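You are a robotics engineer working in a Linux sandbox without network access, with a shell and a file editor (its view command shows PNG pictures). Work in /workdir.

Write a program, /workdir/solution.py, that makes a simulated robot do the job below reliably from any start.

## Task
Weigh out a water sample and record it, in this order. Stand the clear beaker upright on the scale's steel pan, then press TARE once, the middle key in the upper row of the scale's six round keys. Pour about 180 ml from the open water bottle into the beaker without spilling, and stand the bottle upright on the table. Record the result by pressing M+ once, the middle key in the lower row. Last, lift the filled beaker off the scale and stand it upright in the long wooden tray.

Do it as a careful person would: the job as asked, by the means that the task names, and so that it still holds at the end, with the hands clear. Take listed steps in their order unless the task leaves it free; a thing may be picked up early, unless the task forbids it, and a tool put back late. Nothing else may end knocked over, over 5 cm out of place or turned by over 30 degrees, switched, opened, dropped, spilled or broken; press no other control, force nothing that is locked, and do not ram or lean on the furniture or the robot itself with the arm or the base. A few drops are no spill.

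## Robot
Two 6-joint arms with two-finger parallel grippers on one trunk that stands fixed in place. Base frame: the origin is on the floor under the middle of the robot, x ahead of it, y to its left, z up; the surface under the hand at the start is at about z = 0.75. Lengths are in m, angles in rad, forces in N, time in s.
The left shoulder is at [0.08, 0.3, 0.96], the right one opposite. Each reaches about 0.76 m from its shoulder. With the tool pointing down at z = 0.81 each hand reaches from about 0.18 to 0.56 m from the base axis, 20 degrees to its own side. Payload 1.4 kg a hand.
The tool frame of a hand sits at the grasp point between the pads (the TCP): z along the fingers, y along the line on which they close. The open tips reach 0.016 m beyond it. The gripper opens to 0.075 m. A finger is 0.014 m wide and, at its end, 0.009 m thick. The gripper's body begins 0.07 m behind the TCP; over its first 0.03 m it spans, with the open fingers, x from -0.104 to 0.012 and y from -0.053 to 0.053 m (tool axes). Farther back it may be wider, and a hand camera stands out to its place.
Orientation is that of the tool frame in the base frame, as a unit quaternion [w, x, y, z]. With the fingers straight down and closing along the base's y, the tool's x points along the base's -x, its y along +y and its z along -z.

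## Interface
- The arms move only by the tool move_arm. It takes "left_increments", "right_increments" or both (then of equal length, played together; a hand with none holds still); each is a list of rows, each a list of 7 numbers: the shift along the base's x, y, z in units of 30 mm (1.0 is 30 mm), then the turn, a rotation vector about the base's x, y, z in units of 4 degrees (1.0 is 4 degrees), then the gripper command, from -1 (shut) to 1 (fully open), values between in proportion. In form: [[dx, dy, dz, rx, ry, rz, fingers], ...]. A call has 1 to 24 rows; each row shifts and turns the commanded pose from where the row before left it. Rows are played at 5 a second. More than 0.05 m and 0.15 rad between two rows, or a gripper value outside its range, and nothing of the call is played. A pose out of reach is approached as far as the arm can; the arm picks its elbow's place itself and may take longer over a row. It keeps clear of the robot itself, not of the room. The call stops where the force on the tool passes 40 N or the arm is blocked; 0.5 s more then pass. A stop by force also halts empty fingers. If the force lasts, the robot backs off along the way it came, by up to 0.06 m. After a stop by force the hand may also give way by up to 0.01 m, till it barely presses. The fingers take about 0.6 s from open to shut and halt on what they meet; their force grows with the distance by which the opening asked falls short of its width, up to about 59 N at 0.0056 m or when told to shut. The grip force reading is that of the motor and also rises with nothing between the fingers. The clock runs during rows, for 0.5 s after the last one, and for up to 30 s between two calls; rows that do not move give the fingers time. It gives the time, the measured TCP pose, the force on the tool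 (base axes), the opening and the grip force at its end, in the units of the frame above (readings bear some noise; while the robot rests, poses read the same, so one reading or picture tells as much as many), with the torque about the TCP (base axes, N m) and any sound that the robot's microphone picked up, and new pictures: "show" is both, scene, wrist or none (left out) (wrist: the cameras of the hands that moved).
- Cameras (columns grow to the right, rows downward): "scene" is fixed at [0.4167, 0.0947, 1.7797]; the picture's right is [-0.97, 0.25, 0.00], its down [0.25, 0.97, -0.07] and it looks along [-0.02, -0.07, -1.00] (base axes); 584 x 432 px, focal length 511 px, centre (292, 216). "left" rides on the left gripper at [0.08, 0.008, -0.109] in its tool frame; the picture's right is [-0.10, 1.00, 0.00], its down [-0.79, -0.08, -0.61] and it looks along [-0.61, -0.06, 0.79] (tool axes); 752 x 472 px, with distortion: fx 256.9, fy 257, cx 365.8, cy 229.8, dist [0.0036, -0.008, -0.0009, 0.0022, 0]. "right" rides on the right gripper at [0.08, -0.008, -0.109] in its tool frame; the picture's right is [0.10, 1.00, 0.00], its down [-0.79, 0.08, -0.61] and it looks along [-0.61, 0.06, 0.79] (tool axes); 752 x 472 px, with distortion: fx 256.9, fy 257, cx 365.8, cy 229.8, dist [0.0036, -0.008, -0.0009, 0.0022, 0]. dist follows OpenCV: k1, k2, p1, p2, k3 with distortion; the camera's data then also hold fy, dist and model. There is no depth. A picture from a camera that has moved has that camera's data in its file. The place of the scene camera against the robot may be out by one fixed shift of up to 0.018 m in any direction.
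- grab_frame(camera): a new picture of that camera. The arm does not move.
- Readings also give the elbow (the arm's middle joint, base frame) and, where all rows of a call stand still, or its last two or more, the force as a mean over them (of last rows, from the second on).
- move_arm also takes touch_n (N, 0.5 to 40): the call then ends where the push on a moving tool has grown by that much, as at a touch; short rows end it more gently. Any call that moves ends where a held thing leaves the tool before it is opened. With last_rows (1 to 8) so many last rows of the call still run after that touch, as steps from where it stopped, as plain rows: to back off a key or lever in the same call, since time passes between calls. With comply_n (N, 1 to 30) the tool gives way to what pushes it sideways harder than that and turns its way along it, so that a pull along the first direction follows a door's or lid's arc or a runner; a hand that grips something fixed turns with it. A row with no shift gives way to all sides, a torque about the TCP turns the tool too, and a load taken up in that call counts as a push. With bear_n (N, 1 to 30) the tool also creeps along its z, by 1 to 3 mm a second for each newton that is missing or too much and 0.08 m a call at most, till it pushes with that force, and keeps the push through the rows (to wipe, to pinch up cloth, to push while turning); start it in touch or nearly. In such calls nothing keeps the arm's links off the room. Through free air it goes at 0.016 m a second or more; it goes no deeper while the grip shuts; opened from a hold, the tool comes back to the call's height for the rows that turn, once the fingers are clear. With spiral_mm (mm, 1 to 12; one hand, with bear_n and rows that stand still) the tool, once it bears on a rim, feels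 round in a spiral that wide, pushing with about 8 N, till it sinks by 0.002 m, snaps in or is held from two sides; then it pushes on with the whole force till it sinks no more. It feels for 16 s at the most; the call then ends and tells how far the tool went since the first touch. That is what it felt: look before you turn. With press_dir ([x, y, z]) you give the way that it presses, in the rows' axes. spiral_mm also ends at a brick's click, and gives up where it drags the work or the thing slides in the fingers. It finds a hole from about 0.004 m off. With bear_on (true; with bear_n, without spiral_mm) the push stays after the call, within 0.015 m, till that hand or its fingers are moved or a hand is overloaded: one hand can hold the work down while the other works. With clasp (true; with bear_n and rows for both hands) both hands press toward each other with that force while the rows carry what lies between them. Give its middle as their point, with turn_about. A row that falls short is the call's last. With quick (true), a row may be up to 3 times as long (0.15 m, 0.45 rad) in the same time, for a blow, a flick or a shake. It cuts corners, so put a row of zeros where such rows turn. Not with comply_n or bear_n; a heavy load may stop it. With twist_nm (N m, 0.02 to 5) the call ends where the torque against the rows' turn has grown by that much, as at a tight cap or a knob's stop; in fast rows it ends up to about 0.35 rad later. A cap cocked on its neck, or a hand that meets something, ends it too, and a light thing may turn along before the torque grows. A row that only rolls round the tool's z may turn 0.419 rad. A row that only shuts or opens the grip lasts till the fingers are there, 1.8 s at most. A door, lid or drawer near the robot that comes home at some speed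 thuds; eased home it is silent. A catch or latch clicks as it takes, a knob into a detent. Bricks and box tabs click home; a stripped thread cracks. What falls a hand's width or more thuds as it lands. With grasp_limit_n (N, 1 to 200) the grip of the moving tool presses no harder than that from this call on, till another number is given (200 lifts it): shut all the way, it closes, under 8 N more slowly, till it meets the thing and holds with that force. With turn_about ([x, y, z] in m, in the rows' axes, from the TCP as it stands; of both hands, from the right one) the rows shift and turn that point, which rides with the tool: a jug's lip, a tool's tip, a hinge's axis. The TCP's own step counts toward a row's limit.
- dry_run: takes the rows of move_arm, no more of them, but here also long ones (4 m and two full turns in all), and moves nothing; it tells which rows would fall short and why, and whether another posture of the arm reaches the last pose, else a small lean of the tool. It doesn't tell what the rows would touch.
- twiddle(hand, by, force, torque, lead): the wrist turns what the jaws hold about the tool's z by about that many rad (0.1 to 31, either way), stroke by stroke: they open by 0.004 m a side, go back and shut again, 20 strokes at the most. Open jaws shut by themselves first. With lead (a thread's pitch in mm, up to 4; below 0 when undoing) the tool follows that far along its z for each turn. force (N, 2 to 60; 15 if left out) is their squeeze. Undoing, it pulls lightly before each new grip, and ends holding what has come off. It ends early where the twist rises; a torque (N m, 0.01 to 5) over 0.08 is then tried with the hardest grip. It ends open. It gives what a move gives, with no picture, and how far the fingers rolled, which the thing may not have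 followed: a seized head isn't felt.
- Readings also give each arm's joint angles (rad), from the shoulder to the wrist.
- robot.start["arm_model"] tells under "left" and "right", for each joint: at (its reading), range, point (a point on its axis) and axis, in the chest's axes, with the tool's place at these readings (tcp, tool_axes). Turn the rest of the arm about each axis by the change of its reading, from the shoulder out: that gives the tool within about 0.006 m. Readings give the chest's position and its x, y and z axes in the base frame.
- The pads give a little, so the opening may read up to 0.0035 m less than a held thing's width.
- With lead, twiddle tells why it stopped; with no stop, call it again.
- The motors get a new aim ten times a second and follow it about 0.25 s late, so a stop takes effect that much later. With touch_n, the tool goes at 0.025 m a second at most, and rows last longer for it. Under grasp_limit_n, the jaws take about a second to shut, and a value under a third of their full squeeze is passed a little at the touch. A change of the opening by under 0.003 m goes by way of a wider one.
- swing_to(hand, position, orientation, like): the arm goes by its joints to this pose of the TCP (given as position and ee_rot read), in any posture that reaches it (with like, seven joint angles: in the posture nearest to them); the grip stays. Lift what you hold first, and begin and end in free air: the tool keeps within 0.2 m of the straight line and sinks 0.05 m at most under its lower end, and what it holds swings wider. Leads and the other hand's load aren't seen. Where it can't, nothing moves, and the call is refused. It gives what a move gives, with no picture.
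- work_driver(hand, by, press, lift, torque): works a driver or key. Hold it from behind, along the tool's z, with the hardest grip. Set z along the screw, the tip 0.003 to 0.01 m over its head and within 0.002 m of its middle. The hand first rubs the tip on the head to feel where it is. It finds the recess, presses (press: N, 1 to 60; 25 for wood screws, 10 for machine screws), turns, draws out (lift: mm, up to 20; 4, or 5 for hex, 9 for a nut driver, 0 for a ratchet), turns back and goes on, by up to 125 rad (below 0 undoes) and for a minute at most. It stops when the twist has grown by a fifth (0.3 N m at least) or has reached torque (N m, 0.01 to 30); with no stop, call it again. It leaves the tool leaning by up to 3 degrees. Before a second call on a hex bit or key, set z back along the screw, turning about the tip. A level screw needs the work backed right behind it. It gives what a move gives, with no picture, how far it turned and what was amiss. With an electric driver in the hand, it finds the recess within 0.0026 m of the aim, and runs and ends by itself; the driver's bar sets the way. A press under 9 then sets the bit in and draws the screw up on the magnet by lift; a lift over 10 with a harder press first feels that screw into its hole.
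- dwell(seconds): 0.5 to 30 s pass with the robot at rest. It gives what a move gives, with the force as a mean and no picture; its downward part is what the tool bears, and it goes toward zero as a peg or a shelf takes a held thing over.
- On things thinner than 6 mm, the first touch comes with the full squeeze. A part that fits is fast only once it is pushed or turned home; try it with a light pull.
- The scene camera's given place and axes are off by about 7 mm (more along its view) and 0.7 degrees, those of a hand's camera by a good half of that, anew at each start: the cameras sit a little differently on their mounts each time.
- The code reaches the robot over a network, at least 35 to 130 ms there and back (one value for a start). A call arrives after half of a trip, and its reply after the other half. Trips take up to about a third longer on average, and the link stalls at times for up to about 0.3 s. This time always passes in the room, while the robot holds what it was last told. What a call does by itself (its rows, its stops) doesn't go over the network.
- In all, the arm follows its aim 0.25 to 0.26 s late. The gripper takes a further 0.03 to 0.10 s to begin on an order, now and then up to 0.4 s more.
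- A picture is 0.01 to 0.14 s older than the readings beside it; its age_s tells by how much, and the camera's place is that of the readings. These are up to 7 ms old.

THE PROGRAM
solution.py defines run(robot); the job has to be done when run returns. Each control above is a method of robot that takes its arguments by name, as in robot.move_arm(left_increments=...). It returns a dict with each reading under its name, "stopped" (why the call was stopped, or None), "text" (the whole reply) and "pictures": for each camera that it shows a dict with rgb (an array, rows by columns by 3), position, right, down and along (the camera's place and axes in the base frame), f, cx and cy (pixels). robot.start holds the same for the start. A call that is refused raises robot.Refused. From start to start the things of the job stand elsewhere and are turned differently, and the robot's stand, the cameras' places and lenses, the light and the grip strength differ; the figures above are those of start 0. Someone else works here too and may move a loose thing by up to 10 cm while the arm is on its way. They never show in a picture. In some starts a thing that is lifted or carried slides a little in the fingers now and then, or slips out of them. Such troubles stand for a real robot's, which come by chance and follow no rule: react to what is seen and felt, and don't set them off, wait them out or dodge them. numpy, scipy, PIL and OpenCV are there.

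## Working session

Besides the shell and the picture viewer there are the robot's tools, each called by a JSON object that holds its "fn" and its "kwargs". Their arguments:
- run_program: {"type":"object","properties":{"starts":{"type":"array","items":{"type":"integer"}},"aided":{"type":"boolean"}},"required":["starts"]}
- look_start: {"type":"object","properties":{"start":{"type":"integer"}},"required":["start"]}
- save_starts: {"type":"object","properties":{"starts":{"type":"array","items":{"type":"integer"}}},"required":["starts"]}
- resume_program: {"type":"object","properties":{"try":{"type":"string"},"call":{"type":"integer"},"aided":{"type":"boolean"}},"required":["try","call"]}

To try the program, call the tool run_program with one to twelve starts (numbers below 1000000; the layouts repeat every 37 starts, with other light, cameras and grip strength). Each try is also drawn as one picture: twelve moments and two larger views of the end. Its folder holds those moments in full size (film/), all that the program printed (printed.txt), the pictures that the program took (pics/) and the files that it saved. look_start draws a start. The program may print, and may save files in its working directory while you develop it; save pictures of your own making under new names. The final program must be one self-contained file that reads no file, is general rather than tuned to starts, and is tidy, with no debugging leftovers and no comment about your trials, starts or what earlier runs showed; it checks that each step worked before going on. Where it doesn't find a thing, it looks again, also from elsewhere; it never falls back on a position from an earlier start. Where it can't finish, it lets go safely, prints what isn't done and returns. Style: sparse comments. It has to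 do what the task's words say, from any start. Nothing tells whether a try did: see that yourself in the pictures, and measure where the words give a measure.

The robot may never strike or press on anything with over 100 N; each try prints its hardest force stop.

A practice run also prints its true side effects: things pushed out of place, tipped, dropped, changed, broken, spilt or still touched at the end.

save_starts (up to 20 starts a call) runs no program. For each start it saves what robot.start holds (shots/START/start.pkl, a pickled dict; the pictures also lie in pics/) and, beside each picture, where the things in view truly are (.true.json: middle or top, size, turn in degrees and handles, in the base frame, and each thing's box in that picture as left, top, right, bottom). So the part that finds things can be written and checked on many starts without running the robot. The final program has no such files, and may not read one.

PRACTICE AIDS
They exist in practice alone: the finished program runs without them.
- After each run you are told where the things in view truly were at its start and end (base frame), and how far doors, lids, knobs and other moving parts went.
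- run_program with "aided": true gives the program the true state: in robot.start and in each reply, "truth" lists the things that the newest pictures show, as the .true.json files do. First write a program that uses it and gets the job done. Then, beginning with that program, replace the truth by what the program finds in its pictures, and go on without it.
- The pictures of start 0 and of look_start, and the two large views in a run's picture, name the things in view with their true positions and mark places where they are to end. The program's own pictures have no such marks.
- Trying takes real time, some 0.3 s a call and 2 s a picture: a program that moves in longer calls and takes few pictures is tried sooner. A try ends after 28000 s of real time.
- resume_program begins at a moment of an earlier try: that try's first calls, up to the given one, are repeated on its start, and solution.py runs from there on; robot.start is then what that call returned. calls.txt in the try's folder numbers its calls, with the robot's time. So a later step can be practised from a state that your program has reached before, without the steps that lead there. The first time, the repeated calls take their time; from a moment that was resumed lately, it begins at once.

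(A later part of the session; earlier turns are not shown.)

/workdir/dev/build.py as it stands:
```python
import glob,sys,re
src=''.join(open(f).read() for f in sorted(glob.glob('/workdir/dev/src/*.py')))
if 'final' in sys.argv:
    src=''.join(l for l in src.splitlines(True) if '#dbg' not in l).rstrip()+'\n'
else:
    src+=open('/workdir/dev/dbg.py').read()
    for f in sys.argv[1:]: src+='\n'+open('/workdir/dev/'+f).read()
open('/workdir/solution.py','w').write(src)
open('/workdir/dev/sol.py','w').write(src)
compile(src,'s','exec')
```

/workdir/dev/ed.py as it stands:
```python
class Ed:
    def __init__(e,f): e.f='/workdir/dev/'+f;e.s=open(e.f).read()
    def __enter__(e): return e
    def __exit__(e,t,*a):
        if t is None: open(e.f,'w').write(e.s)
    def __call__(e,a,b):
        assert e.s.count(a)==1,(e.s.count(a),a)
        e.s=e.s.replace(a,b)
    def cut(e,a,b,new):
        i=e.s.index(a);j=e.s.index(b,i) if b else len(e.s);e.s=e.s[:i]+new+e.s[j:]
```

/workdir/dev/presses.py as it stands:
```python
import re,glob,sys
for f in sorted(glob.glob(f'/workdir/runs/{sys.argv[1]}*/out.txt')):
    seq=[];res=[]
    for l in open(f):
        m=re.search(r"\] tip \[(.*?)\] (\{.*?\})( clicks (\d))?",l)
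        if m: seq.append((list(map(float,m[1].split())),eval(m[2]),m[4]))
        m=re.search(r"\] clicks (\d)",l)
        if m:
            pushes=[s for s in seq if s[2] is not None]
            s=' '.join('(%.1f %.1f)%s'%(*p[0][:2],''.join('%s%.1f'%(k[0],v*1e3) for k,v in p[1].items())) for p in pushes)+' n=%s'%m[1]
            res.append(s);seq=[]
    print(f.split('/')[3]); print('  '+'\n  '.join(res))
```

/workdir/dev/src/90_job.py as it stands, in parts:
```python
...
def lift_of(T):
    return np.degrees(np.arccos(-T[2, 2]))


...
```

{"fn": "run_program", "kwargs": {"starts": [105,68,52,66], "aided": true}}

```text
start 105: the program ran to its end; ended at 378 s after 227 calls; force stops 0; side effects: water is still touched; picture: runs/033_start105/film.png
truly, at the start (base frame, m): lab beaker middle [0.543, -0.037, 0.797], turned -155.0 degrees; weighing surface top [0.638, 0.227, 0.857], turned 0.0 degrees; tare key middle [0.7, 0.097, 0.821], slid to -0.0 (shut 0.0, open 0.001); water bottle middle [0.448, 0.09, 0.856], turned -169.0 degrees; work table top [0.857, -0.15, 0.75], turned 0.0 degrees; memory plus key middle [0.695, 0.082, 0.809], slid to -0.0 (shut 0.0, open 0.001); weight tray top [0.59, -0.16, 0.756], turned 0.0 degrees; steel weighing bowl middle [0.5, -0.3, 0.774], turned 0.0 degrees; steel scale pan middle [0.638, 0.227, 0.851], turned 0.0 degrees; ballast tub middle [0.578, -0.462, 0.793], turned 28.0 degrees; bench scale middle [0.638, 0.201, 0.802], turned 0.0 degrees; wooden weight tray middle [0.59, -0.16, 0.758], turned 0.0 degrees; soup spoon middle [0.675, -0.5, 0.759], turned 79.0 degrees; zero key middle [0.682, 0.097, 0.821], slid to -0.0 (shut 0.0, open 0.001); pieces key middle [0.677, 0.082, 0.809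], slid to -0.0 (shut 0.0, open 0.001); nut middle [0.753, -0.287, 0.758], turned 13.0 degrees
truly, at the end (base frame, m): lab beaker middle [0.583, 0.184, 0.904], turned -141.0 degrees; weighing surface top [0.638, 0.227, 0.857], turned 0.0 degrees; tare key middle [0.7, 0.097, 0.821], slid to -0.0 (shut 0.0, open 0.001); water bottle middle [0.675, 0.425, 0.857], turned -107.0 degrees; memory plus key middle [0.695, 0.082, 0.809], slid to -0.0 (shut 0.0, open 0.001); steel scale pan middle [0.638, 0.227, 0.851], turned 0.0 degrees; bench scale middle [0.638, 0.201, 0.802], turned 0.0 degrees; pieces key middle [0.677, 0.082, 0.809], slid to -0.0 (shut 0.0, open 0.001); zero key middle [0.682, 0.097, 0.821], slid to -0.0 (shut 0.0, open 0.001); cal key middle [0.713, 0.082, 0.809], slid to -0.0 (shut 0.0, open 0.001); unit key middle [0.718, 0.097, 0.821], slid to -0.0 (shut 0.0, open 0.001); wooden weight tray middle [0.59, -0.16, 0.758], turned 0.0 degrees; scale power switch middle [0.52, 0.191, 0.805], turned to 12.0 degrees (shut -12.0, open 12.0); steel weighing bowl middle [0.5, -0.3, 0.774], turned 0.0 degrees; nut middle [0.753, -0.287, 0.758], turned 13.0 degrees; weight case lid middle [0.9, -0.16, 0.8], turned to -0.0 degrees (shut 0.0, open 105.0)
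truly, parts that move: tare key slides from 0 (shut) to 1 (open) mm: -0 at the start, -0 to 1.2 on the way, -0 at the end; memory plus key slides from 0 (shut) to 1 (open) mm: -0 at the start, -0 to 1.2 on the way, -0 at the end; zero key slides from 0 (shut) to 1 (open) mm: -0 at the start, -0 to -0 on the way, -0 at the end; pieces key slides from 0 (shut) to 1 (open) mm: -0 at the start, -0 to -0 on the way, -0 at the end; unit key slides from 0 (shut) to 1 (open) mm: -0 at the start, -0 to -0 on the way, -0 at the end; weight case lid turns from 0 (shut) to 105 (open) degrees: -0 at the start, -0 to -0 on the way, -0 at the end; scale power switch turns from -12 (shut) to 12 (open) degrees: 12 at the start, 12 to 12 on the way, 12 at the end; cal key slides from 0 (shut) to 1 (open) mm: -0 at the start, -0 to -0 on the way, -0 at the end
Done: 0 g of water weighed out and recorded.

start 68: the program ran to its end; ended at 427 s after 264 calls; force stops 0; side effects: water is still touched; picture: runs/033_start68/film.png
truly, at the start (base frame, m): lab beaker middle [0.543, -0.037, 0.797], turned -155.0 degrees; weighing surface top [0.638, 0.227, 0.857], turned 0.0 degrees; tare key middle [0.7, 0.097, 0.821], slid to -0.0 (shut 0.0, open 0.001); water bottle middle [0.448, 0.09, 0.856], turned -169.0 degrees; work table top [0.857, -0.15, 0.75], turned 0.0 degrees; memory plus key middle [0.695, 0.082, 0.809], slid to -0.0 (shut 0.0, open 0.001); weight tray top [0.59, -0.16, 0.756], turned 0.0 degrees; steel weighing bowl middle [0.5, -0.3, 0.774], turned 0.0 degrees; scale power switch middle [0.52, 0.191, 0.805], turned to 12.0 degrees (shut -12.0, open 12.0); steel scale pan middle [0.638, 0.227, 0.851], turned 0.0 degrees; ballast tub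 middle [0.578, -0.462, 0.793], turned 28.0 degrees; bench scale middle [0.638, 0.201, 0.802], turned 0.0 degrees; wooden weight tray middle [0.59, -0.16, 0.758], turned 0.0 degrees; zero key middle [0.682, 0.097, 0.821], slid to -0.0 (shut 0.0, open 0.001); soup spoon middle [0.675, -0.5, 0.759], turned 79.0 degrees; pieces key middle [0.677, 0.082, 0.809], slid to -0.0 (shut 0.0, open 0.001)
truly, at the end (base frame, m): lab beaker middle [0.579, 0.183, 0.904], turned -140.0 degrees; weighing surface top [0.638, 0.227, 0.857], turned 0.0 degrees; tare key middle [0.7, 0.097, 0.821], slid to -0.0 (shut 0.0, open 0.001); water bottle middle [0.679, 0.427, 0.857], turned -107.0 degrees; memory plus key middle [0.695, 0.082, 0.809], slid to -0.0 (shut 0.0, open 0.001); steel scale pan middle [0.638, 0.227, 0.851], turned 0.0 degrees; pieces key middle [0.677, 0.082, 0.809], slid to -0.0 (shut 0.0, open 0.001); zero key middle [0.682, 0.097, 0.821], slid to -0.0 (shut 0.0, open 0.001); bench scale middle [0.638, 0.201, 0.802], turned 0.0 degrees; cal key middle [0.713, 0.082, 0.809], slid to -0.0 (shut 0.0, open 0.001); unit key middle [0.718, 0.097, 0.821], slid to -0.0 (shut 0.0, open 0.001); wooden weight tray middle [0.59, -0.16, 0.758], turned 0.0 degrees; scale power switch middle [0.52, 0.191, 0.805], turned to 12.0 degrees (shut -12.0, open 12.0); steel weighing bowl middle [0.5, -0.3, 0.774], turned 0.0 degrees; nut middle [0.753, -0.287, 0.758], turned 13.0 degrees; weight case lid middle [0.9, -0.16, 0.8], turned to -0.0 degrees (shut 0.0, open 105.0)
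truly, parts that move: tare key slides from 0 (shut) to 1 (open) mm: -0 at the start, -0 to 1.2 on the way, -0 at the end; memory plus key slides from 0 (shut) to 1 (open) mm: -0 at the start, -0 to 1.2 on the way, -0 at the end; scale power switch turns from -12 (shut) to 12 (open) degrees: 12 at the start, 12 to 12 on the way, 12 at the end; zero key slides from 0 (shut) to 1 (open) mm: -0 at the start, -0 to -0 on the way, -0 at the end; pieces key slides from 0 (shut) to 1 (open) mm: -0 at the start, -0 to -0 on the way, -0 at the end; cal key slides from 0 (shut) to 1 (open) mm: -0 at the start, -0 to -0 on the way, -0 at the end; unit key slides from 0 (shut) to 1 (open) mm: -0 at the start, -0 to -0 on the way, -0 at the end; weight case lid turns from 0 (shut) to 105 (open) degrees: -0 at the start, -0 to -0 on the way, -0 at the end
Done: 0 g of water weighed out and recorded.

start 52: the program ran to its end; ended at 449 s after 281 calls; force stops 0; side effects: water is still touched; picture: runs/033_start52/film.png
truly, at the start (base frame, m): lab beaker middle [0.706, -0.011, 0.797], turned 32.0 degrees; weighing surface top [0.638, 0.227, 0.857], turned 0.0 degrees; tare key middle [0.7, 0.097, 0.821], slid to -0.0 (shut 0.0, open 0.001); water bottle middle [0.435, 0.111, 0.856], turned 76.0 degrees; memory plus key middle [0.695, 0.082, 0.809], slid to -0.0 (shut 0.0, open 0.001); weight tray top [0.59, -0.16, 0.756], turned 0.0 degrees; steel weighing bowl middle [0.5, -0.3, 0.774], turned 0.0 degrees; scale power switch middle [0.52, 0.191, 0.805], turned to 12.0 degrees (shut -12.0, open 12.0); steel scale pan middle [0.638, 0.227, 0.851], turned 0.0 degrees; ballast tub middle [0.578, -0.462, 0.793], turned 28.0 degrees; wooden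 weight tray middle [0.59, -0.16, 0.758], turned 0.0 degrees; bench scale middle [0.638, 0.201, 0.802], turned 0.0 degrees; soup spoon middle [0.675, -0.5, 0.759], turned 79.0 degrees; zero key middle [0.682, 0.097, 0.821], slid to -0.0 (shut 0.0, open 0.001); pieces key middle [0.677, 0.082, 0.809], slid to -0.0 (shut 0.0, open 0.001); nut middle [0.753, -0.287, 0.758], turned 13.0 degrees
truly, at the end (base frame, m): lab beaker middle [0.587, 0.186, 0.904], turned 51.0 degrees; weighing surface top [0.638, 0.227, 0.857], turned 0.0 degrees; tare key middle [0.7, 0.097, 0.821], slid to -0.0 (shut 0.0, open 0.001); water bottle middle [0.668, 0.429, 0.857], turned 136.0 degrees; memory plus key middle [0.696, 0.082, 0.809], slid to -0.0 (shut 0.0, open 0.001); steel scale pan middle [0.638, 0.227, 0.851], turned 0.0 degrees; pieces key middle [0.678, 0.082, 0.809], slid to -0.0 (shut 0.0, open 0.001); zero key middle [0.682, 0.097, 0.821], slid to -0.0 (shut 0.0, open 0.001); bench scale middle [0.638, 0.201, 0.802], turned 0.0 degrees; cal key middle [0.714, 0.082, 0.809], slid to -0.0 (shut 0.0, open 0.001); unit key middle [0.718, 0.097, 0.821], slid to -0.0 (shut 0.0, open 0.001); wooden weight tray middle [0.59, -0.16, 0.758], turned 0.0 degrees; scale power switch middle [0.52, 0.191, 0.805], turned to 12.0 degrees (shut -12.0, open 12.0); steel weighing bowl middle [0.5, -0.3, 0.774], turned 0.0 degrees; nut middle [0.753, -0.287, 0.758], turned 13.0 degrees; weight case lid middle [0.9, -0.16, 0.8], turned to -0.0 degrees (shut 0.0, open 105.0)
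truly, parts that move: tare key slides from 0 (shut) to 1 (open) mm: -0 at the start, -0 to 1.2 on the way, -0 at the end; memory plus key slides from 0 (shut) to 1 (open) mm: -0 at the start, -0 to 1.2 on the way, -0 at the end; scale power switch turns from -12 (shut) to 12 (open) degrees: 12 at the start, 12 to 12 on the way, 12 at the end; zero key slides from 0 (shut) to 1 (open) mm: -0 at the start, -0 to -0 on the way, -0 at the end; pieces key slides from 0 (shut) to 1 (open) mm: -0 at the start, -0 to -0 on the way, -0 at the end; unit key slides from 0 (shut) to 1 (open) mm: -0 at the start, -0 to -0 on the way, -0 at the end; weight case lid turns from 0 (shut) to 105 (open) degrees: -0 at the start, -0 to -0 on the way, -0 at the end; cal key slides from 0 (shut) to 1 (open) mm: -0 at the start, -0 to -0 on the way, -0 at the end
Setback: the bottle has slipped.
Done: 0 g of water weighed out and recorded.

start 66: the program ran to its end; ended at 424 s after 274 calls; force stops 0; side effects: water is still touched; picture: runs/033_start66/film.png
truly, at the start (base frame, m): lab beaker middle [0.592, -0.081, 0.797], turned -98.0 degrees; weighing surface top [0.588, 0.177, 0.857], turned 0.0 degrees; tare key middle [0.65, 0.047, 0.821], slid to -0.0 (shut 0.0, open 0.001); water bottle middle [0.399, 0.06, 0.856], turned -137.0 degrees; work table top [0.807, -0.2, 0.75], turned 0.0 degrees; memory plus key middle [0.645, 0.032, 0.809], slid to -0.0 (shut 0.0, open 0.001); weight tray top [0.54, -0.21, 0.756], turned 0.0 degrees; steel weighing bowl middle [0.45, -0.35, 0.774], turned 0.0 degrees; scale power switch middle [0.47, 0.141, 0.805], turned to 12.0 degrees (shut -12.0, open 12.0); wooden weight tray middle [0.54, -0.21, 0.758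], turned 0.0 degrees; steel scale pan middle [0.588, 0.177, 0.851], turned 0.0 degrees; bench scale middle [0.588, 0.151, 0.802], turned 0.0 degrees; ballast tub middle [0.528, -0.512, 0.793], turned 28.0 degrees; nut middle [0.713, -0.351, 0.758], turned 31.0 degrees; soup spoon middle [0.625, -0.55, 0.759], turned 79.0 degrees; yellow sample dish middle [0.72, -0.34, 0.763], turned 0.0 degrees
truly, at the end (base frame, m): lab beaker middle [0.536, 0.141, 0.904], turned -78.0 degrees; tare key middle [0.65, 0.047, 0.821], slid to -0.0 (shut 0.0, open 0.001); water bottle middle [0.625, 0.378, 0.856], turned -75.0 degrees; memory plus key middle [0.645, 0.032, 0.809], slid to -0.0 (shut 0.0, open 0.001); weight tray top [0.54, -0.21, 0.756], turned 0.0 degrees; steel scale pan middle [0.588, 0.177, 0.851], turned 0.0 degrees; pieces key middle [0.627, 0.032, 0.809], slid to -0.0 (shut 0.0, open 0.001); zero key middle [0.632, 0.047, 0.821], slid to -0.0 (shut 0.0, open 0.001); bench scale middle [0.588, 0.151, 0.802], turned 0.0 degrees; cal key middle [0.663, 0.032, 0.809], slid to -0.0 (shut 0.0, open 0.001); unit key middle [0.668, 0.047, 0.821], slid to -0.0 (shut 0.0, open 0.001); wooden weight tray middle [0.54, -0.21, 0.758], turned 0.0 degrees; scale power switch middle [0.47, 0.141, 0.805], turned to 12.0 degrees (shut -12.0, open 12.0); steel weighing bowl middle [0.45, -0.35, 0.774], turned 0.0 degrees; weight case lid middle [0.85, -0.21, 0.8], turned to -0.0 degrees (shut 0.0, open 105.0); yellow sample dish middle [0.72, -0.34, 0.763], turned 0.0 degrees
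truly, parts that move: tare key slides from 0 (shut) to 1 (open) mm: -0 at the start, -0 to 1.1 on the way, -0 at the end; memory plus key slides from 0 (shut) to 1 (open) mm: -0 at the start, -0 to 1.2 on the way, -0 at the end; scale power switch turns from -12 (shut) to 12 (open) degrees: 12 at the start, 12 to 12 on the way, 12 at the end; zero key slides from 0 (shut) to 1 (open) mm: -0 at the start, -0 to -0 on the way, -0 at the end; pieces key slides from 0 (shut) to 1 (open) mm: -0 at the start, -0 to -0 on the way, -0 at the end; cal key slides from 0 (shut) to 1 (open) mm: -0 at the start, -0 to -0 on the way, -0 at the end; unit key slides from 0 (shut) to 1 (open) mm: -0 at the start, -0 to -0 on the way, -0 at the end; weight case lid turns from 0 (shut) to 105 (open) degrees: -0 at the start, -0 to -0 on the way, -0 at the end
Done: 0 g of water weighed out and recorded.
```

```bash
cd /workdir; python dev/presses.py 033
```

```text
033_start105
  (2.6 -0.9)t1.1 (2.6 -0.9)t1.1 n=1
  (-0.1 -3.0)m1.0 (-0.1 -3.0)m1.2 n=1
  (0.8 -2.1)t1.2 (0.8 -2.1)t1.2 n=1
  (0.5 -2.6)m1.2 (0.5 -2.6)m1.2 n=1
  (1.7 -2.1)t1.2 (1.8 -2.1)t1.2 n=1
  (0.8 -0.8)m1.2 (0.8 -0.8)m1.2 n=1
  (1.8 -0.5)t1.2 (1.9 -0.5)t1.2 n=1
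  (0.5 -1.4)m1.2 (0.6 -1.4)m1.2 n=1
033_start52
  (-3.0 -1.2)t1.0 (-3.0 -1.2)t1.1 n=1
  (-0.6 -1.9)m1.2 (-0.5 -1.9)m1.2 n=1
  (-3.4 -1.3)t1.2 (-3.4 -1.3)t1.2 n=1
  (-1.3 -0.0)m1.1 (-1.3 -0.0)m1.1 n=1
  (-2.5 -2.3)t1.0 (-2.5 -2.3)t1.2 n=1
  (-1.8 1.9)m0.1 (-2.2 1.7)m1.2 (-2.2 1.6)m1.2 n=1
  (-5.2 -2.7) (-5.0 -2.6) (-5.0 -2.7) (-2.4 -0.8)t1.2 (-2.4 -0.8)t1.2 n=1
  (-1.1 0.8)m1.2 (-1.2 0.9)m1.2 n=1
033_start66
  (-2.8 2.9)t0.7 (-2.8 2.9)t1.1 n=1
  (-2.8 1.4)m0.6 (-2.8 1.4)m1.0 n=1
  (-2.2 1.6)t1.0 (-2.2 1.6)t1.1 n=1
  (-3.2 2.2)m0.9 (-3.1 2.3)m1.2 n=1
  (-3.2 2.0)t0.7 (-3.2 2.0)t1.0 n=1
  (-1.9 3.4)m0.7 (-2.0 3.4)m1.2 n=1
  (-3.1 2.3)t0.9 (-3.2 2.3)t0.9 n=1
  (-4.3 -0.1)m0.1 (-4.3 -0.1)m0.1 (-4.3 -0.1)m0.1 (-5.7 3.0) (-5.7 3.0) (-5.7 3.0)m0.1 (-3.8 4.7)m0.6 (-3.8 4.7)m0.7 n=1
033_start68
  (1.3 -3.3)t1.2 (1.3 -3.3)t1.2 n=1
  (1.8 -2.1)m1.1 (1.8 -2.1)m1.2 n=1
  (1.7 -0.6)t1.1 (1.7 -0.6)t1.2 n=1
  (0.2 -2.6)m1.2 (0.2 -2.6)m1.2 n=1
  (3.1 2.3)t0.7 (3.0 2.3)t1.2 n=1
  (1.4 -2.3)m1.2 (1.4 -2.3)m1.2 n=1
  (1.9 0.7)t1.2 (2.0 0.7)t1.2 n=1
  (-0.0 0.2)m0.8 (-0.0 0.1)m1.2 n=1
```

```bash
cd /workdir/dev; python - <<'E'
from ed import Ed
with Ed('src/90_job.py') as e:
    e('''np.interp(lift_of(T), (75, 80), (0.001, -0.001)) * X  # A stretched arm drifts the other way.''',
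      '''np.interp(lift_of(T), (77, 80), (0.0015, -0.0005)) * X  # A stretched arm drifts the other way.''')
E
python build.py final; cp ../solution.py final_v18.py; rm -rf src_v18; cp -r src src_v18; diff final_v17.py final_v18.py; python -m pyflakes ../solution.py 2>/dev/null
```

```text
1143c1143
<         """Steer the fingertip onto a key and push until it clicks; gives how far it drifted on the last stretch."""
---
>         """Steer the fingertip onto a key and push it home; gives how far it drifted on the last stretch."""
1160a1161,1162
>                 if arm.clicks:  # A key clicks halfway down.
>                     arm.follow([arm.goal] * 2, force=-(force + 1) * normal)
1172c1174
<         arm, normal, lead = self.right, self.scale.panel[:3, 2], 0.0015 * X
---
>         arm, normal = self.right, self.scale.panel[:3, 2]
1174a1177
>         lead = np.interp(lift_of(T), (77, 80), (0.0015, -0.0005)) * X  # A stretched arm drifts the other way.
```

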